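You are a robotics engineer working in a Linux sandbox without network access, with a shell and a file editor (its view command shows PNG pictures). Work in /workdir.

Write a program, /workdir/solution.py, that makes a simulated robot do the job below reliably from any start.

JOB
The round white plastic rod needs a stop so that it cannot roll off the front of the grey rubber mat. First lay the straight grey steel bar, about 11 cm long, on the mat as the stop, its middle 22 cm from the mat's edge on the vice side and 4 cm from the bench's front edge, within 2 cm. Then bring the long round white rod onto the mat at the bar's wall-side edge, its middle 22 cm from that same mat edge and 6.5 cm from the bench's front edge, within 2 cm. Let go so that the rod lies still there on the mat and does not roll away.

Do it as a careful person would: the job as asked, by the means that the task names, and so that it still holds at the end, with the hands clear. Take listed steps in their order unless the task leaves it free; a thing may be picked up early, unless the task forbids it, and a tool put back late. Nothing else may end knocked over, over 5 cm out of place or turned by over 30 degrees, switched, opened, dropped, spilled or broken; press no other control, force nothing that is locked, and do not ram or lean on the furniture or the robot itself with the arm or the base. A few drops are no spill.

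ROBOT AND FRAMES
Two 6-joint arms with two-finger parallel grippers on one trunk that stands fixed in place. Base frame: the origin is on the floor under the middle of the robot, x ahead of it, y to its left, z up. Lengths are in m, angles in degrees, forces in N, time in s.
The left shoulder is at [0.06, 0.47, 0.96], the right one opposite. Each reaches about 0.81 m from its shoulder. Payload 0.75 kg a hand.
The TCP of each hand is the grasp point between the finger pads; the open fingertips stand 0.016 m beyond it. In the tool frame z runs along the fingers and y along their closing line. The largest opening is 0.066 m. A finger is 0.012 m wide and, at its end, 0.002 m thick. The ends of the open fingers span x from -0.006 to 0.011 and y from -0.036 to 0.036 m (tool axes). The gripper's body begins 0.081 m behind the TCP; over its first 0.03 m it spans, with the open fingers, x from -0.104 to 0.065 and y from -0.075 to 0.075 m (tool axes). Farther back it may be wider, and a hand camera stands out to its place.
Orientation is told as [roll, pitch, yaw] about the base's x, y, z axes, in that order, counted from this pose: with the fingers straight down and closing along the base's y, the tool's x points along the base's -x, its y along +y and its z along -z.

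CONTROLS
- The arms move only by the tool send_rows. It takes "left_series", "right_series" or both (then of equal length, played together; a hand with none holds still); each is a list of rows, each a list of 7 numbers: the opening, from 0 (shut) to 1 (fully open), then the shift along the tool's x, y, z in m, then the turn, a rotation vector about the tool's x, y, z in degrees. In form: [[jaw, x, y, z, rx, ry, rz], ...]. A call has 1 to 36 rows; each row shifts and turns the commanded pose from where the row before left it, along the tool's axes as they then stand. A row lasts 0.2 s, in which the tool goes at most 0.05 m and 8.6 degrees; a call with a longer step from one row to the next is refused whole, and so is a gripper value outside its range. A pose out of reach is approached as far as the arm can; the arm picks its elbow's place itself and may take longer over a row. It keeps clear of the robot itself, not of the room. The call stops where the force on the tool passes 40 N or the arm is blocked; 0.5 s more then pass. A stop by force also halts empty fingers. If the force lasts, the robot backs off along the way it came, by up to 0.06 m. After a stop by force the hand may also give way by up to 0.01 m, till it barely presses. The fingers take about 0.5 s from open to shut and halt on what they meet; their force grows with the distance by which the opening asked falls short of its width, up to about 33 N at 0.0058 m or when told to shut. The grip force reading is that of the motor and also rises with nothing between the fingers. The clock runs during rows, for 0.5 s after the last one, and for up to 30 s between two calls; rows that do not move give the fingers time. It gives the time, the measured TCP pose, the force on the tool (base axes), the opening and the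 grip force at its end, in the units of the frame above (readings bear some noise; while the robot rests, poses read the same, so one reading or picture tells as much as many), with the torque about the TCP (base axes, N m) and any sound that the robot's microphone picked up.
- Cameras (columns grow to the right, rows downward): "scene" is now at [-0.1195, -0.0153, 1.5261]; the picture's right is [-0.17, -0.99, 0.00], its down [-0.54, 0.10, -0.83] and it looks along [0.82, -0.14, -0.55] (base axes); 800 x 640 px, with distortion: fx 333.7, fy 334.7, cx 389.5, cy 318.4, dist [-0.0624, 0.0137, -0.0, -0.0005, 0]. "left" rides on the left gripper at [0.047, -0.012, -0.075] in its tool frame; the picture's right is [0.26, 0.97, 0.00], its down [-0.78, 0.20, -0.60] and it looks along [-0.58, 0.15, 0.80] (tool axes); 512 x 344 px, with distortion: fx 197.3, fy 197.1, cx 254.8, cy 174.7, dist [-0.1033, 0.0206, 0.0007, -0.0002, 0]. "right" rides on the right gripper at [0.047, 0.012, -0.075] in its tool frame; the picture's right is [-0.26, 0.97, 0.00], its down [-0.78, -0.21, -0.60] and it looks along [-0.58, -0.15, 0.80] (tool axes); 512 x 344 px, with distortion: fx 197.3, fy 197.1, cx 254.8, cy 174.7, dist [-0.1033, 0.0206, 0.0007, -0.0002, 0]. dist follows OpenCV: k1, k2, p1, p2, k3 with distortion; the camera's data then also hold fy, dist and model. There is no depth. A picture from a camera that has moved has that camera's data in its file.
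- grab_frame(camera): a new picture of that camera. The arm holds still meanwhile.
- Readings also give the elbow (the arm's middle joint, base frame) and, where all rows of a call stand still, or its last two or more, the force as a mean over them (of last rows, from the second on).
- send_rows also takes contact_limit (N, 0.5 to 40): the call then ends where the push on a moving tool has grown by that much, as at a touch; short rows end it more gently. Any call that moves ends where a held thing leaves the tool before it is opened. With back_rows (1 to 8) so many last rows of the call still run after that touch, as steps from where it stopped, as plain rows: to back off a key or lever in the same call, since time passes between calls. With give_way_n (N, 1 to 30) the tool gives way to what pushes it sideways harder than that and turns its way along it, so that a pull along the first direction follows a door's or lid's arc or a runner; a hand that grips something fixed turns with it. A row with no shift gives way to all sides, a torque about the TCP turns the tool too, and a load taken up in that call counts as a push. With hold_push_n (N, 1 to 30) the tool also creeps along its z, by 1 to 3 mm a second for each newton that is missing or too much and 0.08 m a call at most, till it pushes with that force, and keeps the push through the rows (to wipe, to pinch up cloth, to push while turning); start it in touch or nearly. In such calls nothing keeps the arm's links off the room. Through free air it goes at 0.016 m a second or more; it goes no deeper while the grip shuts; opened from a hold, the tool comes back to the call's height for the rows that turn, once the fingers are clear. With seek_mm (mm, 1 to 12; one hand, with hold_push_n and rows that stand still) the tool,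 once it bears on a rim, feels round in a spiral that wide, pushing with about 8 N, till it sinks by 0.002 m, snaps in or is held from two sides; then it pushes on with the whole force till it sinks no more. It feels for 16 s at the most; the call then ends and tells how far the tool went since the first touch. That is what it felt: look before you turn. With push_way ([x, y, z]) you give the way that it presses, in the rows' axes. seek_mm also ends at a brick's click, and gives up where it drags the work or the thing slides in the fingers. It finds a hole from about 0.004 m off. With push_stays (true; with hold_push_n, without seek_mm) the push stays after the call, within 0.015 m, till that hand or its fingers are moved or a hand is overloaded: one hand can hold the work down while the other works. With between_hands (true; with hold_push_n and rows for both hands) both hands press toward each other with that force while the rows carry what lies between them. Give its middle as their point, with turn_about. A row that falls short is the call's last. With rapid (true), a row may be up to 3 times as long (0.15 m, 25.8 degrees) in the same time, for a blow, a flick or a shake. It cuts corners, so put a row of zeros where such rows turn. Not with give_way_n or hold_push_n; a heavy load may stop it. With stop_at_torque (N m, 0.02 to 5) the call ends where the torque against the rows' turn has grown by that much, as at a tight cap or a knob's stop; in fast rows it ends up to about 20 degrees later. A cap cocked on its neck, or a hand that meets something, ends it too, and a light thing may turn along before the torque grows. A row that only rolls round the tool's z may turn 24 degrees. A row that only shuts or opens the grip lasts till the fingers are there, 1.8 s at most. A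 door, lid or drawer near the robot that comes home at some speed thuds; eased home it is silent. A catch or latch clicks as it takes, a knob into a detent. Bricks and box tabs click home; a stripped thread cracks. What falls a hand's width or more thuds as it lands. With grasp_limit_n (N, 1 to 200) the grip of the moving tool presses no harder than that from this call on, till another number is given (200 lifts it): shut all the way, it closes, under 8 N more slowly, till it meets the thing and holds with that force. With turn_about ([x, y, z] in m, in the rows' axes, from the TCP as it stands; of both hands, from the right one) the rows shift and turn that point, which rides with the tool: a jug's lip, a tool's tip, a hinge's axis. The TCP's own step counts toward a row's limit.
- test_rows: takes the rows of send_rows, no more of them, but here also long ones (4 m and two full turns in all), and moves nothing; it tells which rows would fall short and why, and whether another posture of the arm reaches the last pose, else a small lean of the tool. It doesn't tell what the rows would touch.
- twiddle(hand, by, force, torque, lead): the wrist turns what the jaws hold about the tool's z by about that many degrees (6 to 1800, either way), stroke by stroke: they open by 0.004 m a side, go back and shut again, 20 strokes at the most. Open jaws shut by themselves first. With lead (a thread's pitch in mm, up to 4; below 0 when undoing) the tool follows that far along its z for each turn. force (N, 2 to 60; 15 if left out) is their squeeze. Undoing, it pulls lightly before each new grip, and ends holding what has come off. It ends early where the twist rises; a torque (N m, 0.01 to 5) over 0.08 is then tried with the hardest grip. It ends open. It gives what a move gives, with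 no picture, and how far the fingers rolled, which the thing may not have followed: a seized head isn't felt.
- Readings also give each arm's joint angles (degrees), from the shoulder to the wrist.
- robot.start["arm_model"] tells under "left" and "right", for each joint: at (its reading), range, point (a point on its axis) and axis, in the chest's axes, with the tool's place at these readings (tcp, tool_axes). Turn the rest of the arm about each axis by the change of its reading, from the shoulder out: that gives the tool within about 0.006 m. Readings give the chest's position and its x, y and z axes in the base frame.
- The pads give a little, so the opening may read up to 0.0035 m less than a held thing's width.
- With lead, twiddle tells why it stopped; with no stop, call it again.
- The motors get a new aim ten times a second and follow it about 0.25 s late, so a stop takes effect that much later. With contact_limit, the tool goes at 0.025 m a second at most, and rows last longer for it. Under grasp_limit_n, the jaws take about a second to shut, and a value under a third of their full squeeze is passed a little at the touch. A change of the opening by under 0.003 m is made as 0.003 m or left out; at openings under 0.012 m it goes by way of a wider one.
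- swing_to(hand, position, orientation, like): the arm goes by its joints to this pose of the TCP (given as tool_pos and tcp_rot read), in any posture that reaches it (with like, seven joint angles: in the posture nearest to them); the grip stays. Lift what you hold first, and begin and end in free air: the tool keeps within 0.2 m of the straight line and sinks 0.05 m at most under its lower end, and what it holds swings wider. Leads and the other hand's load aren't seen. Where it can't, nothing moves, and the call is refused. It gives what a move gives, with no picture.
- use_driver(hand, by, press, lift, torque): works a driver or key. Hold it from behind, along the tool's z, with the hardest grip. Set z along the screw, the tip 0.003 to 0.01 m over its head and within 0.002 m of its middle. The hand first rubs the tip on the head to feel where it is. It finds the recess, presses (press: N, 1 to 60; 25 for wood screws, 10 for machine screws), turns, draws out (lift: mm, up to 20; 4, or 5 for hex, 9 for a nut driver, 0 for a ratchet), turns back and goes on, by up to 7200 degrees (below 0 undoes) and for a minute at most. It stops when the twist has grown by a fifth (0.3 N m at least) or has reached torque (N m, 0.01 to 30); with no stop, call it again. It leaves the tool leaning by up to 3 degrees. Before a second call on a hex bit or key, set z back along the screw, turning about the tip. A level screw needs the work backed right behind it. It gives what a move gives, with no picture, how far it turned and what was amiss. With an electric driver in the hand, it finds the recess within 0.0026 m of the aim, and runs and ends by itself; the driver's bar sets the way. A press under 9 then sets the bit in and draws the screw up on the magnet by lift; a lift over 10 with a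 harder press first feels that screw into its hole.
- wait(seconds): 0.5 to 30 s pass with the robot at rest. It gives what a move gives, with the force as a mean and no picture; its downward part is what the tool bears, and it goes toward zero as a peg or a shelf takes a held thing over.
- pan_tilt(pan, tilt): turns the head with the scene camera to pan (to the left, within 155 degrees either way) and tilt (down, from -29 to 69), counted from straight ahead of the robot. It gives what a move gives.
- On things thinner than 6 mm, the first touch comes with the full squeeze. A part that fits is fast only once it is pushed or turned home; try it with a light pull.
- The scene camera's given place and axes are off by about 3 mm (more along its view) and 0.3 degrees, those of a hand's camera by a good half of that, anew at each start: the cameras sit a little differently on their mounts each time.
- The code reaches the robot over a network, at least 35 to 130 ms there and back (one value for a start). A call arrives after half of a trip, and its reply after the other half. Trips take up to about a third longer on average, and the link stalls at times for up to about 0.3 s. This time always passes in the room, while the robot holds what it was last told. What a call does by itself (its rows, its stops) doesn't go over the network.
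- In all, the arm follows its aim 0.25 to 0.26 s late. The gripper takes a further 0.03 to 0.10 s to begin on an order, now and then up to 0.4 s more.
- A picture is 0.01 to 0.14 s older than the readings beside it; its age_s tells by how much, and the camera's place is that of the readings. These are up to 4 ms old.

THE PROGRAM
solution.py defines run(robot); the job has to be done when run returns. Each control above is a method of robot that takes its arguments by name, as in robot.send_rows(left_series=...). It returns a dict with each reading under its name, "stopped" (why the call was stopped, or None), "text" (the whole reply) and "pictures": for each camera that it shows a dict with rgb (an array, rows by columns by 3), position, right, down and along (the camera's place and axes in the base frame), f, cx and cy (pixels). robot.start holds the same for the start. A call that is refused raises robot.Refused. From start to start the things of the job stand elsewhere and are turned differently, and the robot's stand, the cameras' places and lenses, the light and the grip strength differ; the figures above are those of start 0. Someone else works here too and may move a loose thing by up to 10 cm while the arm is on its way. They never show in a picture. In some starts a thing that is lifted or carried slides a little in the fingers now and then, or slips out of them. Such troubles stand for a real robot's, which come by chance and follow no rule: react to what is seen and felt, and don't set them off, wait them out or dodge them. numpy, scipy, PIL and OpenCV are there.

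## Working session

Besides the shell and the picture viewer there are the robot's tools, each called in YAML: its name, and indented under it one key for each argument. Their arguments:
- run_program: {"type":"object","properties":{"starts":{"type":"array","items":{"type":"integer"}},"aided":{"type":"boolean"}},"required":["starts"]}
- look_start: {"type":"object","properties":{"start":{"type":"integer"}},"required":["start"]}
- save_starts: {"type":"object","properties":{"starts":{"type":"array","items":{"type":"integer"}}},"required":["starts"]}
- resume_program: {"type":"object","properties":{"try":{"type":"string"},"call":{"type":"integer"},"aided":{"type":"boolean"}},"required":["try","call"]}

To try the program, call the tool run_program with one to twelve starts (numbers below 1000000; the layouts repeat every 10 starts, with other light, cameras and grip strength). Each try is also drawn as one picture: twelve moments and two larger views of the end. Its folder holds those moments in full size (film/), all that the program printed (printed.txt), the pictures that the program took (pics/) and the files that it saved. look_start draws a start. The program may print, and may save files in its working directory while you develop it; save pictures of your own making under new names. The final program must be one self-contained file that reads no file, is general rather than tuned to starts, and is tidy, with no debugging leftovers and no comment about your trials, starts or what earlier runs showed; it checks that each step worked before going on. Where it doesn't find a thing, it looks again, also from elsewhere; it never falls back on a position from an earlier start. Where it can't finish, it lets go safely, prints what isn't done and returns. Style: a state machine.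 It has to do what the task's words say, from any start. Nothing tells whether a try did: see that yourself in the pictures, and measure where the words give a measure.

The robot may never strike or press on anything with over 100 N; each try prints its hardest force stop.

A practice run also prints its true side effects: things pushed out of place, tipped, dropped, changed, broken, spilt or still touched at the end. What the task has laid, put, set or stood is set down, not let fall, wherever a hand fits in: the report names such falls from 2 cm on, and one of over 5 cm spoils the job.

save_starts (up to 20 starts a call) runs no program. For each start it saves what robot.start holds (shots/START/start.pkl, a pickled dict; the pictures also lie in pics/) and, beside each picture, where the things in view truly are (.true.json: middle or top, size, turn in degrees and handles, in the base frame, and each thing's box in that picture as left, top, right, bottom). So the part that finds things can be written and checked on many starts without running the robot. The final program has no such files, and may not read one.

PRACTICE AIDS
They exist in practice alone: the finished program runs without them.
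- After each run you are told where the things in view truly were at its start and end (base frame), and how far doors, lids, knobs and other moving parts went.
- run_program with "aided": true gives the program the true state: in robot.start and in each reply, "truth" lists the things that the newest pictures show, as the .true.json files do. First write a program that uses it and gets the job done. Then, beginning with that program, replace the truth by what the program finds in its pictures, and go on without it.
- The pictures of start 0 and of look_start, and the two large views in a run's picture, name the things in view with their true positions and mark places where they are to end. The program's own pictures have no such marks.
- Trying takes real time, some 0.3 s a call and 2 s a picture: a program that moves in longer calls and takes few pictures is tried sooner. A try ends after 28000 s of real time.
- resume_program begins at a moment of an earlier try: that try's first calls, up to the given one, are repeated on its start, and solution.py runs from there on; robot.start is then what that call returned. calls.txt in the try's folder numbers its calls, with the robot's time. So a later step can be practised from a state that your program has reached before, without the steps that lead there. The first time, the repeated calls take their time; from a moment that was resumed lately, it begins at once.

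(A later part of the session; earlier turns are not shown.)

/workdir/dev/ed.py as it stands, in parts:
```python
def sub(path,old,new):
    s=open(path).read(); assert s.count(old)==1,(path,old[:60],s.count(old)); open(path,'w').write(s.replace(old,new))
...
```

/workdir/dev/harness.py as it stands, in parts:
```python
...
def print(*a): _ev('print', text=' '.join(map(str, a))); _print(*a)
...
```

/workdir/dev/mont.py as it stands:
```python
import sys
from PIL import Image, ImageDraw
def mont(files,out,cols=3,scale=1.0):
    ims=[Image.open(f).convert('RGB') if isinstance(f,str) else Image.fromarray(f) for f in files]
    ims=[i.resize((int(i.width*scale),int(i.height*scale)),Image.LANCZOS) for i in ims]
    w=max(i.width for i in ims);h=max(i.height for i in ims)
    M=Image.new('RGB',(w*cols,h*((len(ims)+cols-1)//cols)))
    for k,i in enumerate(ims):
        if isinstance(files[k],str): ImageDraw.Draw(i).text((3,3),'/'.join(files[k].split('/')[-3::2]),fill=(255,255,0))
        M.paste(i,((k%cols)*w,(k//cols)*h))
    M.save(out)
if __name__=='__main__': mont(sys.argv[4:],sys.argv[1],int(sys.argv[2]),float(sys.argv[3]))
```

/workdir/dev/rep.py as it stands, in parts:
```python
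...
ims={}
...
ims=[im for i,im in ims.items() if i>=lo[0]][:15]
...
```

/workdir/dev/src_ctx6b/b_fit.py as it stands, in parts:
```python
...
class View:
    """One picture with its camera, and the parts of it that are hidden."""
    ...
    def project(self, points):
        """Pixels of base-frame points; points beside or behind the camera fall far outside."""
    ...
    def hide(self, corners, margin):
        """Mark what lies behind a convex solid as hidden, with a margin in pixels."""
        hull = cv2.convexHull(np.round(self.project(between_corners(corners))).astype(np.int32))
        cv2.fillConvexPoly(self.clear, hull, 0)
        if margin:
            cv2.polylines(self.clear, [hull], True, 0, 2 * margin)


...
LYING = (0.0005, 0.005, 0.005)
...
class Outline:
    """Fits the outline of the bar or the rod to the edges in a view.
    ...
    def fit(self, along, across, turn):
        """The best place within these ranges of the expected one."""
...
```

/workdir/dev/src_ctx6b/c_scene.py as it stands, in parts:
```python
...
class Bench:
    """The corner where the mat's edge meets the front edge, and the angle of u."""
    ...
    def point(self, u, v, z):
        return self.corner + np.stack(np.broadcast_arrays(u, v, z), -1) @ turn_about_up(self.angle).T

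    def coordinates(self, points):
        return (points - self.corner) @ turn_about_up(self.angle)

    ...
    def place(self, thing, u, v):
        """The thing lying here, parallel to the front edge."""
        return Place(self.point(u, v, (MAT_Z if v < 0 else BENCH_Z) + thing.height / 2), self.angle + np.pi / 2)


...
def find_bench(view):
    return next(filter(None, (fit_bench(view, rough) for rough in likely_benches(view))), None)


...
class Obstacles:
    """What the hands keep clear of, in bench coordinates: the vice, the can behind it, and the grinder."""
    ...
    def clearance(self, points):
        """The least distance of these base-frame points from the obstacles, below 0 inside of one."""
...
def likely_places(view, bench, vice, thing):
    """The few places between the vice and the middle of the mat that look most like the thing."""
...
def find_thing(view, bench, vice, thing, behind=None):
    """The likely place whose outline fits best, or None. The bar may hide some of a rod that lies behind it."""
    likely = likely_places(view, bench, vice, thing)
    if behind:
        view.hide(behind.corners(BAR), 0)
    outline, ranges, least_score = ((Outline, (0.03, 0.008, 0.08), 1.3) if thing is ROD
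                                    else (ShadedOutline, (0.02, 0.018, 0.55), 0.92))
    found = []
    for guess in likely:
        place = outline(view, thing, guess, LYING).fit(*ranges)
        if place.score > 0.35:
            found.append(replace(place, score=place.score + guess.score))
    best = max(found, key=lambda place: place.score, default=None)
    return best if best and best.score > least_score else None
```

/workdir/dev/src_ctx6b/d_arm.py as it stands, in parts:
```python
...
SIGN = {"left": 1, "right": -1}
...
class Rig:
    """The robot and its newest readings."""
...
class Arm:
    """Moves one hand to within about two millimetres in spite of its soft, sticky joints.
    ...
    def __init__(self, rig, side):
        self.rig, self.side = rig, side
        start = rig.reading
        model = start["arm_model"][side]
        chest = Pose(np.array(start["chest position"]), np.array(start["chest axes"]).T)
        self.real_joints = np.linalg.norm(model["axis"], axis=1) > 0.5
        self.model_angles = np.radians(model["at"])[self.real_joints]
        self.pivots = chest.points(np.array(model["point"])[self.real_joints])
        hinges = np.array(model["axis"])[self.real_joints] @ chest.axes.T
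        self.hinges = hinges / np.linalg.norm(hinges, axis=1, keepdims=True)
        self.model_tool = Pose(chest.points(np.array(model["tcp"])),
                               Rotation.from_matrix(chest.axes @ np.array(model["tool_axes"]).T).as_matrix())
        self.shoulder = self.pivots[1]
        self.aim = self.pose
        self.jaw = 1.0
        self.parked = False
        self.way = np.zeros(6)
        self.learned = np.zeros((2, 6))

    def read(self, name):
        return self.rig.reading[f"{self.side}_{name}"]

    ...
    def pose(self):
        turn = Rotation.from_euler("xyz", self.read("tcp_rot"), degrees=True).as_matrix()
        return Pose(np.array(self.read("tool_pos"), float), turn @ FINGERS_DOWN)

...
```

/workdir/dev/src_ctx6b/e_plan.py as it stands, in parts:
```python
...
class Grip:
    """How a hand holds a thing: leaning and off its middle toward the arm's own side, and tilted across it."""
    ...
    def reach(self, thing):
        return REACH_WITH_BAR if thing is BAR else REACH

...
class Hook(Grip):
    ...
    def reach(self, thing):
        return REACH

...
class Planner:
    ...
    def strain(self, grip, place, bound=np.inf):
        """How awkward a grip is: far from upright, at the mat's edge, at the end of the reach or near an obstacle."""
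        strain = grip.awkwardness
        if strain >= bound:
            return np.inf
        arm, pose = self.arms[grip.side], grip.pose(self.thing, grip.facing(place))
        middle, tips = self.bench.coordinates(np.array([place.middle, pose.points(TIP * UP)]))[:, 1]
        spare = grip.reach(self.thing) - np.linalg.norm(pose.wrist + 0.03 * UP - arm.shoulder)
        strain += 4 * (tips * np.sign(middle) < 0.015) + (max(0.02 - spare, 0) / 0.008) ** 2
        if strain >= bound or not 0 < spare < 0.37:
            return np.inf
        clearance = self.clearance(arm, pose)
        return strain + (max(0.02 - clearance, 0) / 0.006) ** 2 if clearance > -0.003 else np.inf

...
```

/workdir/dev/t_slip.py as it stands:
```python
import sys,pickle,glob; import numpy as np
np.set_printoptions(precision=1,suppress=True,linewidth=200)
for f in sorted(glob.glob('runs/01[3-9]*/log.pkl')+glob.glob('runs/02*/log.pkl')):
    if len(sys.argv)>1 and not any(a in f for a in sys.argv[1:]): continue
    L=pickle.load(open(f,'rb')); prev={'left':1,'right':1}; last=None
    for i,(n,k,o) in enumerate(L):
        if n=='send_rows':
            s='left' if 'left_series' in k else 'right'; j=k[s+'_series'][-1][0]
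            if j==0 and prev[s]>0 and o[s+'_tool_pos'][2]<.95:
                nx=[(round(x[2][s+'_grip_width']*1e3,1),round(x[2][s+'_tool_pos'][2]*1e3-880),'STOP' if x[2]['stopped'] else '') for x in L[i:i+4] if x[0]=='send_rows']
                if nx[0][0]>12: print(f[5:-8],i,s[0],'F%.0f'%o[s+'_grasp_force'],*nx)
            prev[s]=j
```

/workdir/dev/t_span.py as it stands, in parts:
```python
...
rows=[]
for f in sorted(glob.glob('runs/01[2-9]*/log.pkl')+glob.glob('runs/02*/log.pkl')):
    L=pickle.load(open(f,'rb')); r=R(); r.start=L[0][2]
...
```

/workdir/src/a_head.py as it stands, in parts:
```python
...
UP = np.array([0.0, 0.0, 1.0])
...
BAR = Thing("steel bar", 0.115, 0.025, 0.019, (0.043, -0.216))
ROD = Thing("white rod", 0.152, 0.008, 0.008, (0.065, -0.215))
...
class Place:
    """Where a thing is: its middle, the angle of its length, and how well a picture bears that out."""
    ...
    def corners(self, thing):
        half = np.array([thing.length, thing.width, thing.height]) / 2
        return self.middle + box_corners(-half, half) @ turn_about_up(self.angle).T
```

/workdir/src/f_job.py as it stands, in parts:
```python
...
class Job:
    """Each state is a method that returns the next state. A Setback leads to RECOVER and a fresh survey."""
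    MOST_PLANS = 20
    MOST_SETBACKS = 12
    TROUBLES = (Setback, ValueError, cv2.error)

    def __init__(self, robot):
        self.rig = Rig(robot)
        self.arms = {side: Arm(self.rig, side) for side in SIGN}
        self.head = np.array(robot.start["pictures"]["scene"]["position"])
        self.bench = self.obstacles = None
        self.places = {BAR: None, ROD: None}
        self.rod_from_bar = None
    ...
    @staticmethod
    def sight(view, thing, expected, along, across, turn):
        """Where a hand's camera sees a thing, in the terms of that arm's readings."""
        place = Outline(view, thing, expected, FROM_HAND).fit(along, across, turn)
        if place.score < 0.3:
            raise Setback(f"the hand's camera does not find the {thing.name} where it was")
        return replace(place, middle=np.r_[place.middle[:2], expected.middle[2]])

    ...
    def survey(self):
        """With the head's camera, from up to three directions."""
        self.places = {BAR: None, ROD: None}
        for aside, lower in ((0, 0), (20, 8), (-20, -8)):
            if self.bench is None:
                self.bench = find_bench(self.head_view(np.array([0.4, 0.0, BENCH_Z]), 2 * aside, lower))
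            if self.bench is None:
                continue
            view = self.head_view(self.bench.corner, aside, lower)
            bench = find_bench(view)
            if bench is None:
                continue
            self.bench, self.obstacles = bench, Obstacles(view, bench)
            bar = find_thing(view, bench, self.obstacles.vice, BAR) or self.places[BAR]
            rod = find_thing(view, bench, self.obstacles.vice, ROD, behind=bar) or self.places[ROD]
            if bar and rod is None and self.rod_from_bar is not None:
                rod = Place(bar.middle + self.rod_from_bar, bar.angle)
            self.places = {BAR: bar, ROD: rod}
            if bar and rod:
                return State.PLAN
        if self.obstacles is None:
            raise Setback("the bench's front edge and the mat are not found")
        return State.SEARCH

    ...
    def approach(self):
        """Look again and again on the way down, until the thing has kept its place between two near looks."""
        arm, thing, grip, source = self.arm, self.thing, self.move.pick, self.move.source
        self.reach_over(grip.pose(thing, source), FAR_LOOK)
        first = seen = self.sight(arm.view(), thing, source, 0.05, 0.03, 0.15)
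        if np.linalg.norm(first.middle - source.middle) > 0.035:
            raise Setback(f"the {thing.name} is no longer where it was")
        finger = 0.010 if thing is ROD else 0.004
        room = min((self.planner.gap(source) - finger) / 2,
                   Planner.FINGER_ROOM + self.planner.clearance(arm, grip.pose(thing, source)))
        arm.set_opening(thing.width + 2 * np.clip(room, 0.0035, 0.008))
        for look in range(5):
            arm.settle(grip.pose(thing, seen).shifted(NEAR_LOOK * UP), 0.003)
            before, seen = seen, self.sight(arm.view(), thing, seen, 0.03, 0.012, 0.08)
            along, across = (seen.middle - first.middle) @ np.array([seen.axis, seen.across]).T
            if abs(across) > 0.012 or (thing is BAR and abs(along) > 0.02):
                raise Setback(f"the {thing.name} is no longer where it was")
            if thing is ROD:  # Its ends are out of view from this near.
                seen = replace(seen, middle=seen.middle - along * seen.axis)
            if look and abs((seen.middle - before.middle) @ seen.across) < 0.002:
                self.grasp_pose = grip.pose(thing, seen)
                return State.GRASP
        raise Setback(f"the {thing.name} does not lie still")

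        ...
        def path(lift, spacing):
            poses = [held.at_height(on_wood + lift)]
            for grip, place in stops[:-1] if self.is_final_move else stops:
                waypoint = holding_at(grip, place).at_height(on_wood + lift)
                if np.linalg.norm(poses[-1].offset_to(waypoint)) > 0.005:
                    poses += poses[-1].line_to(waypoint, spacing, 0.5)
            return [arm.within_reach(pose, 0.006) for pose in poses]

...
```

```bash
cd /workdir; python dev/t_slip.py 019_; for s in 49 54 58; do echo == $s; python dev/rep.py runs/019_start$s | grep -E "survey|>>" | cut -c1-120; done
```

```text
019_start44 27 l F27 (24.6, 21, '') (24.6, 44, '') (24.6, 46, '') (24.6, 50, '')
019_start44 70 r F27 (24.9, 24, '') (24.6, 39, '') (24.6, 47, '') (24.6, 46, '')
019_start49 25 l F33 (24.8, 27, '') (24.8, 48, '') (24.8, 54, '') (24.8, 54, '')
019_start49 66 r F33 (24.8, 21, '') (24.8, 22, 'STOP') (24.8, 23, '') (24.8, 22, '')
019_start49 98 r F33 (24.8, 19, '') (24.8, 22, '') (24.8, 28, 'STOP') (24.8, 28, '')
019_start49 135 r F33 (24.8, 23, '') (24.8, 23, 'STOP') (25.0, 27, '') (24.8, 30, '')
019_start49 165 r F32 (24.8, 20, '') (24.8, 21, 'STOP') (24.8, 22, '') (24.8, 22, '')
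019_start49 194 r F33 (24.8, 20, '') (15.8, 39, '') (0.0, 39, 'STOP') (0.0, 73, '')
019_start49 221 r F33 (24.8, 22, '') (24.8, 29, '') (24.8, 36, '') (24.8, 38, '')
019_start50 41 l F21 (24.9, 15, '') (24.9, 42, '') (24.9, 41, '') (24.9, 47, '')
019_start50 78 r F21 (25.3, 32, '') (24.8, 54, '') (24.8, 58, '') (24.8, 59, '')
019_start54 38 l F24 (24.8, 20, '') (24.8, 44, '') (24.8, 46, '') (0.0, 55, 'STOP')
019_start54 65 l F24 (24.8, 20, '') (24.8, 42, '') (24.8, 47, '') (24.8, 48, '')
019_start54 106 r F24 (25.1, 24, '') (24.8, 44, '') (24.8, 48, '') (24.8, 47, '')
019_start54 138 r F24 (24.8, 23, '') (24.8, 33, '') (24.8, 34, '') (24.8, 37, '')
019_start56 28 l F33 (24.8, 18, '') (24.8, 41, '') (24.8, 43, '') (24.8, 47, '')
019_start56 71 r F33 (24.8, 26, '') (24.8, 38, '') (24.8, 45, '') (24.8, 43, '')
019_start58 27 l F27 (24.8, 24, '') (24.8, 44, '') (24.8, 53, '') (0.0, 59, 'STOP')
019_start58 54 l F28 (24.8, 24, '') (24.7, 45, '') (24.7, 53, '') (24.7, 54, '')
019_start58 80 l F28 (24.8, 25, '') (24.8, 39, '') (24.8, 42, '') (24.7, 45, '')
019_start58 137 r F28 (25.0, 28, '') (24.7, 44, '') (24.7, 52, '') (0.0, 53, 'STOP')
019_start58 181 r F28 (24.7, 26, '') (24.7, 38, '') (24.7, 41, '') (24.7, 46, '')
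019_start59 25 l F33 (24.8, 28, '') (24.8, 50, '') (24.8, 55, '') (24.8, 56, '')
019_start59 64 r F33 (24.8, 20, '') (24.8, 42, '') (24.8, 44, '') (24.8, 46, '')
== 49
9   survey [ -9.6 -11.0] | bar [126.8 132.2] -90.1 s1.39 | rod [ 50.1 122.5] -89.8 s1.62
9   >> steel bar left off 0.00 lean 32 tilt -6 -6 to [0.094 0.1  ]
47   survey [ -9.6 -11.0] | bar [ 96.8  97.8] -89.3 s1.39 | rod [ 50.3 122.6] -89.7 s1.64
47   >> steel bar right off 0.00 lean 30 tilt 10 0 to [ 0.043 -0.216]
67   >> CARRY: the right arm was stopped: stopped in row 4 (right hand): the force on the tool passed its limit at 40 N 
77   survey [ -9.6 -11.0] | bar [ 98.8  96.6] -88.8 s1.38 | rod [ 50.3 122.6] -89.7 s1.61
77   >> steel bar right off 0.00 lean 32 tilt 10 0 to [ 0.043 -0.216]
100   >> CARRY: the right arm was stopped: stopped in row 5 (right hand): the force on the tool passed its limit at 40 N
110   survey [ -9.5 -11.0] | bar [104.5  98.0] -89.5 s1.39 | rod [ 50.1 122.6] -89.8 s1.64
110   >> steel bar right off 0.00 lean 32 tilt 10 0 to [ 0.043 -0.216]
136   >> CARRY: the right arm was stopped: stopped in row 5 (right hand): the force on the tool passed its limit at 40 N
145   survey [ -9.5 -11.0] | bar [107.8  95.8] -91.4 s1.42 | rod [ 50.1 122.7] -89.8 s1.63
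145   >> steel bar right off 0.00 lean 32 tilt 10 0 to [ 0.043 -0.216]
166   >> CARRY: the right arm was stopped: stopped in row 5 (right hand): the force on the tool passed its limit at 40 N
175   survey [ -9.5 -11.0] | bar [108.0  89.9] -92.4 s1.41 | rod [ 50.1 122.6] -89.8 s1.63
175   >> steel bar right off 0.00 lean 30 tilt 10 0 to [ 0.043 -0.216]
195   >> CARRY: the steel bar is not in the fingers
196   >> RECOVER: the right arm was stopped: stopped in row 1 (right hand): the held thing left the tool; the commanded 
202   survey [ -9.6 -11.0] | bar [102.2  83.0] -92.5 s1.29 | rod [ 50.1 122.7] -89.8 s1.62
202   >> steel bar right off 0.00 lean 28 tilt 10 0 to [ 0.043 -0.216]
248   survey [ -9.5 -11.0] | bar [ 44.0 -213.2] -91.2 s1.39 | rod [ 50.1 122.6] -89.8 s1.61
248   >> white rod right off 0.02 lean 24 tilt 3 3 to [ 0.065 -0.215]
320   survey [ -9.6 -11.0] | bar [ 43.5 -212.7] -91.9 s1.37 | rod [ 65.1 -214.3] -91.9 s0.00
320   >> Done: the bar lies on the mat as the stop, and the rod lies still at its wall side.
== 54
9   survey [ -6.8  -3.0] | bar [125.1 120.5] -90.0 s1.49 | rod [ 36.6 119.2] -90.5 s1.70
9   >> steel bar left off 0.00 lean 24 tilt 0 -3 to [ 0.034 -0.125]
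15   >> APPROACH: the hand's camera does not find the steel bar where it was
21   survey [ -7.0  -3.0] | bar [ 59.4 104.2] -94.7 s1.42 | rod [ 35.0 120.4] -91.8 s1.68
21   >> steel bar left off 0.00 lean 24 tilt 0 -3 to [ 0.034 -0.125]
41   >> CARRY: the left arm was stopped: stopped in row 7 (left hand): the held thing left the tool; the commanded pose 
47   survey [ -7.0  -3.0] | bar [ 61.5  54.2] -84.9 s1.19 | rod [ 35.9 119.1] -91.0 s1.74
47   >> steel bar left off 0.00 lean 24 tilt 0 -3 to [ 0.034 -0.125]
87   survey [ -7.0  -3.0] | bar [ 29.9 -128.2] -95.6 s1.19 | rod [ 37.7 119.5] -91.9 s1.69
87   >> steel bar right off 0.00 lean 18 tilt 3 0 to [ 0.043 -0.216]
111   >> CARRY: the steel bar is not in the fingers
112   >> RECOVER: the right arm was stopped: stopped in row 1 (right hand): the held thing left the tool; the commanded 
118   survey [ -7.0  -2.0] | bar [ 45.8 -216.5] -90.4 s1.08 | rod [ 37.6 118.3] -91.8 s1.70
118   >> steel bar right off 0.00 lean 4 tilt 0 0 to [ 0.043 -0.216]
158   survey [ -6.9  -3.0] | bar [ 44.5 -213.6] -90.5 s1.12 | rod [ 37.6 119.3] -91.7 s1.70
158   >> white rod left off 0.00 lean 8 tilt 0 0 to [ 0.034 -0.05 ]
199   survey [ -7.1  -2.0] | bar [ 44.6 -214.5] -90.6 s1.18 | rod [ 30.3 -55.0] -90.3 s1.81
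199   >> white rod right off 0.02 lean 26 tilt 6 3 to [ 0.065 -0.215]
271   survey [ -7.0  -3.0] | bar [ 48.0 -212.8] -91.0 s1.14 | rod [ 73.7 -215.0] -91.3 s1.30
271   >> Done: the bar lies on the mat as the stop, and the rod lies still at its wall side.
== 58
10   survey [ -7.1  -5.0] | bar [ 49.6 134.2] -90.2 s1.10 | rod [ 21.9  94.2] -90.0 s1.52
10   >> steel bar left off 0.00 lean 24 tilt 6 -10 to [ 0.058 -0.025]
30   >> CARRY: the left arm was stopped: stopped in row 7 (left hand): the held thing left the tool; the commanded pose 
36   survey [ -7.0  -5.0] | bar [ 50.5 102.9] -81.8 s1.20 | rod [ 21.6  94.1] -89.5 s1.58
36   >> steel bar left off 0.00 lean 28 tilt 0 -6 to [ 0.058 -0.025]
58   >> CARRY: the left arm was stopped: stopped in row 5 (left hand): the held thing left the tool; the commanded pose 
64   survey [ -7.1  -5.0] | bar [ 62.5  35.3] -86.3 s1.09 | rod [ 22.3  94.2] -89.9 s1.48
64   >> steel bar left off 0.00 lean 28 tilt 0 -6 to [ 0.058 -0.025]
106   survey [ -6.5  -5.0] | bar [ 52.8 -26.7] -98.1 s1.30 | rod None
118   >> steel bar right off 0.00 lean 22 tilt 3 0 to [ 0.043 -0.216]
140   >> CARRY: the right arm was stopped: stopped in row 6 (right hand): the held thing left the tool; the commanded po
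150   survey [ -6.4  -4.0] | bar [ 52.8 -65.7] -90.1 s1.30 | rod None
162   >> steel bar right off 0.00 lean 18 tilt 0 0 to [ 0.043 -0.216]
207   survey [ -6.4  -4.0] | bar [ 41.8 -214.1] -89.7 s1.27 | rod None
219   >> white rod left off 0.02 lean 22 tilt 0 -3 to [ 0.034 -0.05 ]
258   survey [ -7.2  -5.0] | bar [ 41.8 -213.0] -89.8 s1.27 | rod [ 34.2 -47.3] -93.8 s1.49
258   >> white rod right off 0.00 lean 14 tilt 0 0 to [ 0.065 -0.215]
331   survey [ -7.0  -5.0] | bar [ 43.3 -212.5] -89.8 s1.23 | rod [ 66.6 -218.8] -89.8 s0.00
331   >> Done: the bar lies on the mat as the stop, and the rod lies still at its wall side.
```

```bash
cd /workdir && python dev/rep.py runs/019_start58 100 225 | grep -E "survey|>>|rod" | cut -c1-140; cat > dev/t_rod.py <<'EOF'
import sys,pickle; sys.path.insert(0,'dev')
exec(''.join(open(f'src/{n}.py').read() for n in('a_head','b_fit','c_scene')))
from mont import mont
L=pickle.load(open(sys.argv[1]+'/log.pkl','rb')); ims=[]
for i in map(int,sys.argv[2:]):
    pic=L[i][2]['pictures']['scene']; v=View(pic); b=find_bench(v); ob=Obstacles(v,b)
    for g in likely_places(v,b,ob.vice,ROD):
        p=Outline(v,ROD,g,LYING).fit(0.03,0.008,0.08); print(i,b.coordinates(g.middle)[:2].round(3),round(np.degrees(g.angle)),'%.2f'%g.score,'->',b.coordinates(p.middle)[:2].round(3),'%.1f %.2f'%(np.degrees(p.angle),p.score))
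    c=v.project(b.point(.04,.04,.88)).astype(int); K=4; x0,y0=c[0]-80,c[1]-40
    ims.append(cv2.resize(pic['rgb'][y0:y0+80,x0:x0+160],None,fx=K,fy=K,interpolation=cv2.INTER_CUBIC))
mont(ims,'pics/m.png',2,1)
EOF
python dev/t_rod.py runs/019_start58 64 102 104 106
```

```text
106   survey [ -6.5  -5.0] | bar [ 52.8 -26.7] -98.1 s1.30 | rod None
109   fit rod 0.22 [ 13.5  16.5 -10.4  -0.4  -0.6   0.2] at [ 62.8 -45.3] -100.5 
115   fit rod 0.69 [-30.7  58.1   3.3   4.8   5.4   0.0] at [ 15.5  84.3] -86.8 
118   >> steel bar right off 0.00 lean 22 tilt 3 0 to [ 0.043 -0.216]
140   >> CARRY: the right arm was stopped: stopped in row 6 (right hand): the held thing left the tool; the commanded pose is now the measur
150   survey [ -6.4  -4.0] | bar [ 52.8 -65.7] -90.1 s1.30 | rod None
153   fit rod 0.26 [ 11.1  21.7  -3.8  -2.9  -2.1   0.0] at [ 68.1 -80.8] -93.9 
159   fit rod 0.69 [-32.0  58.3   3.4   4.6   5.6  -0.1] at [ 15.4  83.9] -86.7 
162   >> steel bar right off 0.00 lean 18 tilt 0 0 to [ 0.043 -0.216]
207   survey [ -6.4  -4.0] | bar [ 41.8 -214.1] -89.7 s1.27 | rod None
210   fit rod 0.44 [ 46.4  92.3 -16.0  -1.4  -1.3   0.3] at [127.7 -264.7] -106.1 
216   fit rod 0.69 [-32.2  57.9   3.4   4.5   5.4   0.0] at [ 15.9  83.8] -86.7 
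219   >> white rod left off 0.02 lean 22 tilt 0 -3 to [ 0.034 -0.05 ]
222   fit rod 0.75 [  2.5  -2.9   0.4   3.0   4.5  -0.1] at [ 18.6  86.4] -86.3 
225   fit rod 0.77 [ -2.1  -3.3   0.5   2.0   3.1  -0.1] at [ 22.1  84.5] -85.7 
64 [0.021 0.095] 92 0.93 -> [0.022 0.094] 90.1 0.54
64 [ 0.16 -0.18] 80 0.54 -> [ 0.157 -0.172] 77.6 0.32
64 [0.022 0.032] 96 0.54 -> [0.021 0.055] 87.9 0.15
64 [0.209 0.042] 82 0.50 -> [0.213 0.03 ] 81.6 0.11
102 [0.02  0.092] 90 0.78 -> [0.022 0.093] 89.9 0.44
102 [0.016 0.023] 84 0.58 -> [0.021 0.053] 87.1 0.18
102 [ 0.159 -0.186] 80 0.55 -> [ 0.157 -0.173] 77.9 0.32
102 [ 0.227 -0.105] 74 0.51 -> [ 0.215 -0.102] 68.2 -0.00
104 [0.019 0.093] 92 0.84 -> [0.023 0.095] 90.1 0.45
104 [0.017 0.029] 84 0.56 -> [0.022 0.055] 86.9 0.18
104 [0.209 0.042] 82 0.51 -> [0.211 0.014] 78.6 0.08
104 [ 0.227 -0.104] 76 0.50 -> [ 0.223 -0.084] 72.1 -0.03
106 [0.019 0.093] 92 0.80 -> [0.022 0.095] 90.0 0.44
106 [0.016 0.023] 84 0.56 -> [0.02  0.056] 88.3 0.18
106 [ 0.23  -0.085] 74 0.50 -> [ 0.224 -0.083] 72.4 -0.01
106 [0.21  0.044] 82 0.48 -> [0.212 0.03 ] 80.3 0.05
```

View /workdir/pics/m.png

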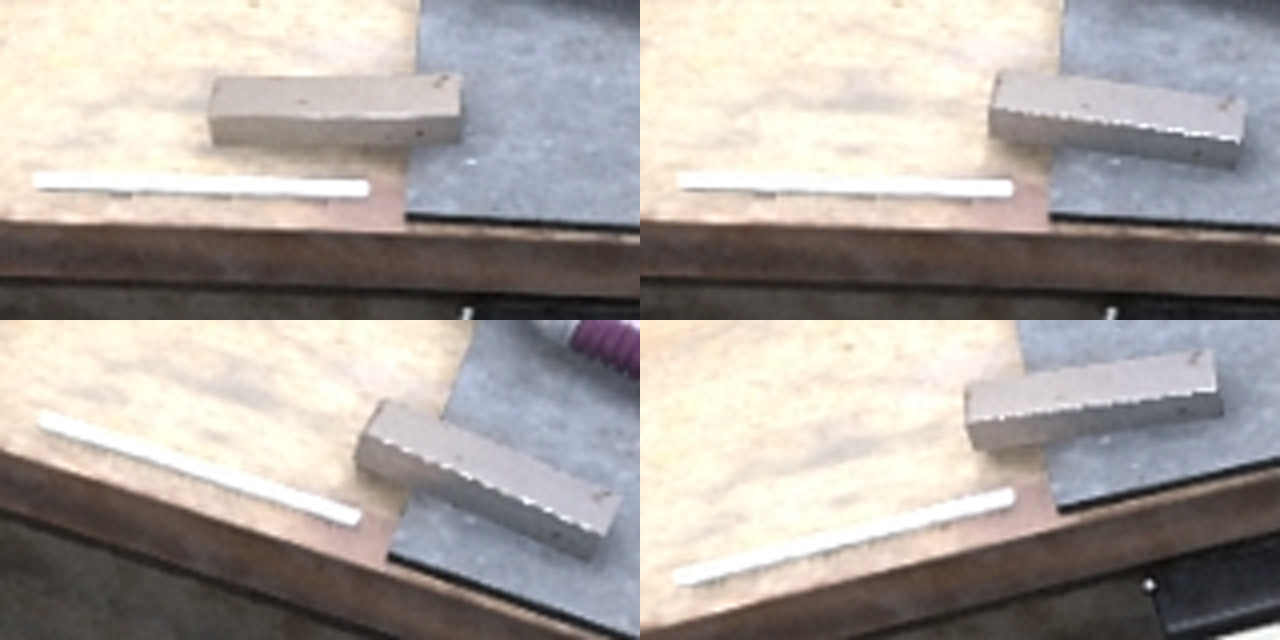

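```bash
cd /workdir && cat > dev/t_rodset.py <<'EOF'
import sys,pickle,os; sys.path.insert(0,'dev')
os.environ['OPENBLAS_NUM_THREADS']='1'
exec(''.join(open(f'src/{n}.py').read() for n in('a_head','b_fit','c_scene')))
from multiprocessing import Pool
cv2.setNumThreads(1)
R=pickle.load(open('dev/surveys.pkl','rb')); O=pickle.load(open('dev/surveys_out.pkl','rb'))
def one(k):
    r=R[k]; v=View(r['pic']); b=Bench(*r['bench']); lik=likely_places(v,b,r['vice'],ROD); m,a,s,g=max(O[k],key=lambda x:x[2]+x[3]); bar=Place(m,a)
    v.hide(bar.corners(BAR),0); out=[]
    for g in lik:
        p=Outline(v,ROD,g,LYING).fit(0.03,0.008,0.08); out.append((round(p.score+float(g.score),2),round(p.score,2),(b.coordinates(p.middle)[:2]*1e3).round().tolist(),round(np.degrees(p.angle))))
    return sorted(out)[::-1],(b.coordinates(m)[:2]*1e3).round().tolist()
if __name__=='__main__':
    with Pool(2) as p: N=p.map(one,range(len(R)),4)
    pickle.dump(N,open('dev/rod_out.pkl','wb'))
    rows=[(x[0],x[1],j,x[2],x[3],bar,r['run'],r['i']) for r,(n,bar) in zip(R,N) for j,x in enumerate(n) if .93<x[0]<1.4 and x[1]>.35]
    for x in sorted(rows)[::-1][:50]: print(*x)
    print(len(rows))
EOF
time python dev/t_rodset.py
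```

```text
1.39 0.74 1 [22.0, 95.0] 90 [50.0, 138.0] 009_start8 8
1.37 0.69 1 [29.0, 136.0] 91 [82.0, 67.0] 007_start0 214
1.36 0.7 1 [28.0, 136.0] 91 [82.0, 67.0] 007_start0 136
1.36 0.69 1 [29.0, 136.0] 91 [82.0, 67.0] 007_start0 233
1.36 0.69 1 [28.0, 136.0] 91 [82.0, 67.0] 007_start0 192
1.36 0.69 1 [28.0, 136.0] 91 [82.0, 67.0] 007_start0 154
1.36 0.69 1 [28.0, 136.0] 91 [82.0, 67.0] 007_start0 115
1.36 0.69 1 [28.0, 136.0] 91 [82.0, 67.0] 007_start0 95
1.36 0.69 1 [28.0, 136.0] 91 [82.0, 67.0] 007_start0 76
1.36 0.69 1 [28.0, 136.0] 91 [82.0, 67.0] 007_start0 58
1.35 0.77 0 [68.0, -219.0] 91 [44.0, -216.0] 014_start33 129
1.35 0.69 1 [28.0, 136.0] 91 [82.0, 67.0] 007_start0 256
1.35 0.69 1 [28.0, 136.0] 91 [82.0, 67.0] 007_start0 174
1.35 0.66 1 [38.0, 140.0] 90 [41.0, -217.0] 018_start42 104
1.34 0.68 1 [38.0, 140.0] 90 [110.0, 86.0] 018_start42 10
1.34 0.66 1 [38.0, 140.0] 90 [110.0, 86.0] 018_start42 36
1.33 0.66 1 [49.0, 101.0] 91 [124.0, 139.0] 013_start26 21
1.32 0.69 1 [22.0, 95.0] 90 [147.0, 119.0] 009_start8 22
1.32 0.66 1 [38.0, 140.0] 90 [108.0, 87.0] 018_start42 62
1.31 0.65 1 [33.0, 141.0] 90 [101.0, 157.0] 014_start37 7
1.3 0.69 0 [72.0, -216.0] 86 [46.0, -221.0] 014_start34 258
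1.3 0.67 1 [49.0, 100.0] 90 [112.0, 80.0] 013_start26 7
1.29 0.68 0 [67.0, -217.0] 91 [199.0, 7.0] 014_start37 130
1.29 0.67 1 [22.0, 96.0] 90 [50.0, 139.0] 014_start38 9
1.29 0.62 1 [72.0, -218.0] 90 [43.0, -217.0] 018_start46 214
1.29 0.41 1 [8.0, -71.0] 87 [35.0, -74.0] 014_start36 65
1.28 0.62 1 [47.0, 98.0] 91 [110.0, 78.0] 010_start6 8
1.26 0.67 1 [44.0, -25.0] 90 [45.0, -220.0] 013_start26 147
1.26 0.63 1 [49.0, 101.0] 91 [46.0, -221.0] 013_start26 105
1.26 0.63 1 [34.0, 141.0] 90 [39.0, -216.0] 014_start37 56
1.26 0.6 1 [47.0, 99.0] 90 [44.0, -219.0] 010_start6 84
1.23 0.76 0 [72.0, -220.0] 93 [48.0, -211.0] 018_start43 129
1.23 0.67 1 [67.0, -221.0] 90 [38.0, -221.0] 006_start2 84
1.22 0.64 1 [21.0, 142.0] 90 [40.0, -220.0] 014_start35 79
1.22 0.61 1 [79.0, -111.0] 91 [41.0, -222.0] 009_start4 145
1.21 0.64 1 [22.0, 96.0] 90 [40.0, -219.0] 009_start8 102
1.21 0.62 1 [155.0, -165.0] 80 [122.0, 79.0] 014_start31 7
1.21 0.61 1 [80.0, -111.0] 89 [41.0, -222.0] 009_start4 131
1.21 0.51 1 [3.0, -214.0] 87 [37.0, -213.0] 018_start48 179
1.2 0.59 1 [48.0, 99.0] 90 [110.0, 79.0] 014_start36 8
1.2 0.57 1 [160.0, -167.0] 79 [41.0, -222.0] 018_start45 63
1.2 0.56 1 [159.0, -167.0] 79 [131.0, 120.0] 018_start45 9
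1.2 0.56 0 [160.0, -167.0] 79 [39.0, -220.0] 018_start45 134
1.2 0.52 1 [22.0, 135.0] 94 [51.0, 138.0] 010_start8 8
1.19 0.6 1 [22.0, 143.0] 90 [42.0, -217.0] 013_start25 52
1.19 0.57 1 [160.0, -167.0] 79 [61.0, 128.0] 018_start45 21
1.18 0.59 1 [49.0, 122.0] 90 [47.0, -220.0] 012_start9 95
1.18 0.55 1 [158.0, -166.0] 80 [131.0, 121.0] 018_start45 7
1.18 0.53 1 [48.0, 99.0] 91 [111.0, 78.0] 018_start46 7
1.17 0.59 1 [49.0, 122.0] 90 [203.0, 135.0] 012_start9 8
256
real	3m13.375s
user	6m13.494s
sys	0m7.140s
```

```bash
cd /workdir && cat > dev/t_rod2.py <<'EOF'
import sys,pickle,os; sys.path.insert(0,'dev')
exec(''.join(open(f'src/{n}.py').read() for n in('a_head','b_fit','c_scene')))
R=pickle.load(open('dev/surveys.pkl','rb')); N=pickle.load(open('dev/rod_out.pkl','rb')); O=pickle.load(open('dev/surveys_out.pkl','rb'))
rows=[];br=[];nog=0;tr=[]
for r,(n,bar),o in zip(R,N,O):
    b=Bench(*r['bench']); ob=Obstacles(View(r['pic']),b); nog+=ob.grinder is None
    for j,x in enumerate(n):
        m=b.place(ROD,x[2][0]/1e3,x[2][1]/1e3).middle
        if x[1]>.35 and x[0]>.95 and x[0]<1.3 and ob.clearance(m[None])>.003 and x[2][0]>12 and (j==0 or abs(x[2][0]-n[0][2][0])>4 or n[0][0]<1.3): rows.append((x[0],x[1],j,x[2],x[3],bar,r['run'],r['i'],round(ob.clearance(m[None]),3)))
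    o=sorted(o,key=lambda x:-x[2]-x[3]); tr.append(round(ob.clearance(o[0][0][None]),3))
    br+=[(round(float(x[2]+x[3]),2),r['run'],r['i'],b.coordinates(x[0])[:2].round(3).tolist(),round(ob.clearance(x[0][None]),3)) for x in o[1:] if x[2]>.35]
for x in sorted(rows)[::-1][:24]: print(*x)
print(nog,sorted(tr)[:8]); [print(x) for x in sorted(br)[::-1][:8]]
EOF
python dev/t_rod2.py
```

```text
1.29 0.68 0 [67.0, -217.0] 91 [199.0, 7.0] 014_start37 130 0.045
1.26 0.67 1 [44.0, -25.0] 90 [45.0, -220.0] 013_start26 147 0.103
1.23 0.76 0 [72.0, -220.0] 93 [48.0, -211.0] 018_start43 129 0.04
1.21 0.62 1 [155.0, -165.0] 80 [122.0, 79.0] 014_start31 7 0.008
1.2 0.57 1 [160.0, -167.0] 79 [41.0, -222.0] 018_start45 63 0.008
1.2 0.56 1 [159.0, -167.0] 79 [131.0, 120.0] 018_start45 9 0.008
1.2 0.56 0 [160.0, -167.0] 79 [39.0, -220.0] 018_start45 134 0.008
1.19 0.57 1 [160.0, -167.0] 79 [61.0, 128.0] 018_start45 21 0.008
1.18 0.55 1 [158.0, -166.0] 80 [131.0, 121.0] 018_start45 7 0.006
1.17 0.56 2 [165.0, -180.0] 78 [46.0, -221.0] 013_start26 105 0.018
1.17 0.54 1 [156.0, -164.0] 79 [199.0, 7.0] 014_start37 130 0.01
1.17 0.54 1 [156.0, -166.0] 79 [41.0, -217.0] 018_start47 55 0.009
1.17 0.54 1 [153.0, -163.0] 79 [100.0, 153.0] 013_start27 7 0.007
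1.17 0.54 0 [156.0, -166.0] 79 [43.0, -216.0] 018_start47 130 0.009
1.16 0.57 0 [164.0, -180.0] 78 [45.0, -220.0] 013_start26 218 0.016
1.16 0.53 0 [155.0, -164.0] 79 [43.0, -216.0] 013_start27 140 0.007
1.16 0.5 1 [154.0, -159.0] 81 [122.0, 78.0] 007_start1 7 0.005
1.15 0.57 1 [158.0, -165.0] 79 [123.0, 79.0] 014_start31 9 0.008
1.15 0.56 2 [164.0, -180.0] 78 [45.0, -220.0] 013_start26 147 0.016
1.15 0.54 2 [159.0, -167.0] 77 [110.0, 86.0] 018_start42 36 0.01
1.15 0.53 1 [155.0, -164.0] 79 [132.0, 87.0] 013_start27 21 0.007
1.14 0.54 2 [159.0, -167.0] 77 [108.0, 87.0] 018_start42 62 0.01
1.14 0.51 1 [201.0, -189.0] 81 [95.0, 71.0] 016_start39 100 0.036
1.13 0.52 2 [159.0, -166.0] 77 [110.0, 86.0] 018_start42 10 0.011
0 [np.float64(0.021), np.float64(0.024), np.float64(0.036), np.float64(0.037), np.float64(0.039), np.float64(0.04), np.float64(0.04), np.float64(0.041)]
(0.92, '015_start39', 205, [0.195, 0.048], np.float64(0.004))
(0.91, '017_start39', 6, [0.204, 0.051], np.float64(0.014))
(0.91, '016_start39', 6, [0.22, 0.083], np.float64(0.043))
(0.91, '015_start39', 6, [0.203, 0.052], np.float64(0.012))
(0.91, '010_start0', 53, [0.156, 0.014], np.float64(0.01))
(0.89, '015_start39', 175, [0.196, 0.047], np.float64(0.005))
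(0.87, '015_start39', 148, [0.196, 0.047], np.float64(0.005))
(0.86, '015_start39', 121, [0.196, 0.047], np.float64(0.005))
```

```bash
cd /workdir && cat > dev/t_felt.py <<'EOF'
"""planned and felt span at every grasp of the bar"""
import sys,pickle,glob; sys.path.insert(0,'dev')
exec(''.join(open(f'src/{n}.py').read() for n in('a_head','b_fit','c_scene','d_arm','e_plan')))
class R: pass
rows=[]
for f in sorted(glob.glob('runs/01[2-9]*/log.pkl')+glob.glob('runs/02*/log.pkl')):
    L=pickle.load(open(f,'rb')); E=pickle.load(open(f.replace('log','ev'),'rb')); r=R(); r.start=L[0][2]
    if 'arm_model' not in r.start: continue
    rig=Rig(r); arms={h:Arm(rig,h) for h in SIGN}
    for k,e in enumerate(E):
        if e['kind']=='plan':
            t=e['text'].split(); th=BAR if t[1]=='bar' else ROD; g=Grip(t[2],np.radians(float(t[6])),float(t[4]),np.radians(float(t[8])))
            if abs(g.tilt)>.5: continue
            fits=[x for x in E[k:k+12] if x['kind']=='fit']
            if not fits: continue
            nxt=next((j for j in range(k+1,len(E)) if E[j]['kind']=='plan'),len(E)); ev=[x['text'][:75] for x in E[k:nxt] if x['kind']=='print' and 'Done' not in x['text']]
            if ev and 'APPROACH' in ev[0]: continue
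            sp=[np.linalg.norm(g.pose(th,Place(p[0],fits[0]['expected'][1])).wrist+.03*UP-arms[g.side].shoulder) for p in(fits[0]['expected'],fits[0]['place'])]
            F=max(np.linalg.norm(x['F']) for x in E[k:nxt] if x['kind']=='move')
            rows.append((round(sp[1],3),round(sp[0],3),th.name[-3:],f[5:-8],e['i'],t[2],'F%.0f'%F,'FORCE' if any('force' in x['text'] for x in E[k:nxt] if x['kind']=='print') else ''))
for r in sorted(rows)[::-1][:34]: print(*r)
EOF
python dev/t_felt.py
```

```text
0.574 0.558 bar 018_start49 9 left F31 
0.573 0.561 bar 019_start49 110 right F31 FORCE
0.572 0.564 rod 019_start50 102 right F29 
0.572 0.56 bar 019_start49 145 right F27 FORCE
0.571 0.558 bar 019_start49 9 left F30 
0.569 0.564 rod 018_start40 117 right F33 
0.569 0.559 bar 018_start49 46 right F29 FORCE
0.569 0.557 bar 018_start49 79 right F26 FORCE
0.568 0.563 bar 015_start39 205 left F30 
0.568 0.56 bar 019_start49 175 right F28 
0.568 0.56 bar 019_start49 47 right F26 FORCE
0.568 0.557 bar 019_start49 77 right F27 FORCE
0.567 0.562 rod 019_start49 248 right F32 
0.566 0.566 bar 012_start9 8 left F27 
0.566 0.56 rod 019_start56 134 right F29 
0.565 0.565 rod 013_start29 66 right F29 
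0.565 0.561 rod 018_start49 194 right F28 
0.564 0.562 rod 013_start28 138 right F32 
0.564 0.556 bar 019_start49 202 right F35 
0.563 0.56 bar 017_start39 39 left F31 
0.562 0.561 rod 012_start9 95 right F28 
0.562 0.56 rod 014_start38 128 right F30 
0.562 0.559 bar 016_start39 57 left F34 
0.562 0.557 rod 019_start58 258 right F31 
0.562 0.554 bar 018_start49 150 right F29 
0.561 0.56 rod 017_start39 124 right F28 
0.561 0.554 bar 019_start50 63 right F30 
0.56 0.564 rod 019_start59 88 right F28 
0.559 0.562 rod 019_start54 199 right F31 
0.557 0.557 rod 018_start48 179 right F30 
0.557 0.551 bar 019_start59 9 left F29 
0.556 0.559 rod 014_start36 148 right F27 
0.556 0.557 bar 017_start39 81 right F31 
0.556 0.546 bar 018_start49 113 left F28 
```

```bash
cd /workdir && python - <<'EOF'
import sys; sys.path.insert(0,'dev')
from ed import sub
sub('src/e_plan.py','''        spare = grip.reach(self.thing) - np.linalg.norm(pose.wrist + 0.03 * UP - arm.shoulder)
        strain += 4 * (tips * np.sign(middle) < 0.015) + (max(0.02 - spare, 0) / 0.008) ** 2
''','''        stretch = pose.wrist + 0.03 * UP - arm.shoulder
        spare, spare_as_read = grip.reach(self.thing) - np.linalg.norm([stretch, stretch + arm.misreading], axis=1)
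        strain += 4 * (tips * np.sign(middle) < 0.015)
        strain += (max(0.02 - spare, 0) / 0.008) ** 2 + 20 * (spare_as_read < 0.004)
''')
sub('src/d_arm.py','''        self.learned = np.zeros((2, 6))
''','''        self.learned = np.zeros((2, 6))
        self.misreading = np.zeros(3)  # From where the head saw a thing to where this hand last found it.
''')
f='src/f_job.py'
sub(f,'''                self.grasp_pose = grip.pose(thing, seen)
''','''                self.grasp_pose, arm.misreading = grip.pose(thing, seen), seen.middle - source.middle
''')
sub(f,'''            if bar and rod is None and self.rod_from_bar is not None:
''','''            if bar and self.rod_from_bar is not None and (rod is None or rod.score < 1.5):
''')
sub(f,'''    MOST_PLANS = 20
    MOST_SETBACKS = 12
''','''    MOST_PLANS = 30
    MOST_SETBACKS = 20
''')
sub('src/c_scene.py','''        if place.score > 0.35:
''','''        if place.score > 0.35 and bench.coordinates(place.middle)[0] > 0.012:
''')
EOF
python dev/build.py; python dev/t_plan.py 9,223,104 9,200,130 9,180,100 9 8 6 2>&1 | cut -c1-220
```

```text
1480 lines
9,223,104 bar | l off 0.04 c23.1 lean 16 tilt -46 -46 to [0.173 0.104] span 0.572 0.536 clr 0.000 0.015 3.5s
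9,200,130 bar | l off 0.04 c42.5 lean 22 tilt -26 -10 to [0.082 0.07 ] span 0.565 0.558 clr 0.003 0.039 3.1s
9,180,100 bar | l off 0.04 c29.8 lean 30 tilt -22 -3 to [0.082 0.07 ] span 0.564 0.556 clr 0.013 0.025 3.1s
9 bar | l off 0.00 c17.3 lean 32 tilt -10 -10 to [0.082 0.07 ] span 0.552 0.557 clr 0.016 0.028 | r off 0.00 c9.6 lean 28 tilt 6 0 to [ 0.043 -0.216] span 0.556 0.418 clr 0.033 0.029 3.2s
9 rod | r off 0.02 c8.6 lean 24 tilt 6 3 to [ 0.065 -0.215] span 0.562 0.430 clr 0.058 0.018 0.3s
8 bar | l off 0.00 c12.6 lean 24 tilt 6 -10 to [ 0.058 -0.025] span 0.495 0.559 clr 0.015 0.060 | r off 0.00 c8.0 lean 24 tilt 6 0 to [ 0.043 -0.216] span 0.554 0.453 clr 0.029 0.030 4.2s
8 rod | l off 0.00 c6.9 lean 24 tilt 0 -3 to [ 0.034 -0.025] span 0.476 0.558 clr 0.050 0.068 | r off 0.02 c5.8 lean 16 tilt 0 0 to [ 0.065 -0.215] span 0.559 0.478 clr 0.038 0.018 6.1s
6 bar | l off 0.00 c14.5 lean 32 tilt 0 -10 to [ 0.034 -0.075] span 0.540 0.559 clr 0.029 0.073 | r off 0.00 c5.1 lean 12 tilt 0 0 to [ 0.043 -0.216] span 0.550 0.476 clr 0.037 0.033 3.0s
6 rod | l off 0.00 c7.0 lean 24 tilt 0 -3 to [ 0.034 -0.025] span 0.493 0.558 clr 0.046 0.068 | r off 0.02 c5.8 lean 16 tilt 0 0 to [ 0.065 -0.215] span 0.559 0.478 clr 0.038 0.018 5.5s
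347
```

run_program:
  starts: [49]

```text
start 49: the program ran to its end; ended at 581 s after 395 calls; force stops 2, the hardest at 40 N; side effects: none; picture: runs/020_start49/film.png
truly, at the start (base frame, m): tarnished steel bar middle [0.528, 0.048, 0.889], turned -90.0 degrees; rubber bench mat top [0.475, -0.36, 0.888], turned -90.0 degrees; long white rod middle [0.447, 0.036, 0.884], turned -90.0 degrees; aluminium workpiece middle [0.38, 0.235, 1.023], turned -90.0 degrees; vice jaw middle [0.368, 0.237, 0.955], slid to -0.0004 (shut -0.036, open 0.07); vice handle middle [0.274, 0.238, 0.933], turned to -39.4 degrees (shut 0.0, open 360.0); vice tommy bar middle [0.271, 0.28, 0.882], slid to -0.0 (shut 0.0, open 0.132); fine buffing disc middle [0.585, -0.043, 0.909], turned -12.0 degrees; rag can lid middle [0.7, 0.139, 1.064], turned -90.0 degrees; throttle safety catch middle [0.543, -0.237, 0.948], turned to -0.0 degrees (shut 0.0, open 65.0); grinder spindle middle [0.581, -0.064, 0.909], turned to 0.0 degrees (shut 0.0, open 360.0); throttle lever middle [0.551, -0.199, 0.942], turned to -0.0 degrees (shut 0.0, open 10.0); stainless rag can middle [0.7, 0.139, 0.971], turned -90.0 degrees; coupler locking sleeve middle [0.534, -0.276, 0.908], slid to -0.0 (shut 0.0, open 0.005); air hose coupler middle [0.53, -0.297, 0.908], turned -12.0 degrees; chalk jar lid middle [0.693, 0.271, 0.933], turned -90.0 degrees
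truly, at the end (base frame, m): tarnished steel bar middle [0.443, -0.304, 0.897], turned -92.0 degrees; rubber bench mat top [0.475, -0.36, 0.888], turned -90.0 degrees; long white rod middle [0.467, -0.306, 0.892], turned -92.0 degrees; aluminium workpiece middle [0.38, 0.235, 1.023], turned -90.0 degrees; vice jaw middle [0.368, 0.237, 0.955], slid to -0.0004 (shut -0.036, open 0.07); vice handle middle [0.274, 0.238, 0.933], turned to -39.4 degrees (shut 0.0, open 360.0); vice tommy bar middle [0.271, 0.28, 0.882], slid to -0.0 (shut 0.0, open 0.132); air hose coupler middle [0.53, -0.297, 0.908], turned -12.0 degrees; coupler locking sleeve middle [0.534, -0.276, 0.908], slid to -0.0 (shut 0.0, open 0.005); throttle safety catch middle [0.543, -0.237, 0.948], turned to -0.0 degrees (shut 0.0, open 65.0); throttle lever middle [0.551, -0.199, 0.942], turned to -0.0 degrees (shut 0.0, open 10.0); rubber bench mat middle [0.63, -0.445, 0.884], turned -91.0 degrees
truly, parts that move: vice jaw slides from -36 (shut) to 70 (open) mm: -0.4 at the start, -0.4 to -0.4 on the way, -0.4 at the end; vice handle turns from 0 (shut) to 360 (open) degrees: -39.4 at the start, -39.4 to -39.4 on the way, -39.4 at the end; vice tommy bar slides from 0 (shut) to 132 (open) mm: -0 at the start, -0 to -0 on the way, -0 at the end; throttle safety catch turns from 0 (shut) to 65 (open) degrees: -0 at the start, -0 to -0 on the way, -0 at the end; grinder spindle turns from 0 (shut) to 360 (open) degrees: 0 at the start, 0 to 0 on the way, 0 at the end; throttle lever turns from 0 (shut) to 10 (open) degrees: -0 at the start, -0 to -0 on the way, -0 at the end; coupler locking sleeve slides from 0 (shut) to 5 (open) mm: -0 at the start, -0 to -0 on the way, -0 at the end; lamp power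 switch turns from -14 (shut) to 14 (open) degrees: 14 at the start, 14 to 14 on the way, 14 at the end
CARRY: the left arm was stopped: stopped in row 5 (left hand): the held thing left the tool; the commanded pose is now the measured one
CARRY: the right arm was stopped: stopped in row 5 (right hand): the held thing left the tool; the commanded pose is now the measured one
CARRY: the right arm was stopped: stopped in row 2 (right hand): the force on the tool passed its limit at 40 N (the readings are from after the stop); the commanded pose is now the measured one
CARRY: the right arm was stopped: stopped in row 4 (right hand): the force on the tool passed its limit at 40 N (the readings are from after the stop); the commanded pose is now the measured one
CARRY: the right arm was stopped: stopped in row 4 (right hand): the held thing left the tool; the commanded pose is now the measured one
CARRY: the right arm was stopped: stopped in row 1 (right hand): the held thing left the tool; the commanded pose is now the measured one
CARRY: the right arm was stopped: stopped in row 7 (right hand): the held thing left the tool; the commanded pose is now the measured one
Done: the bar lies on the mat as the stop, and the rod lies still at its wall side.
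```

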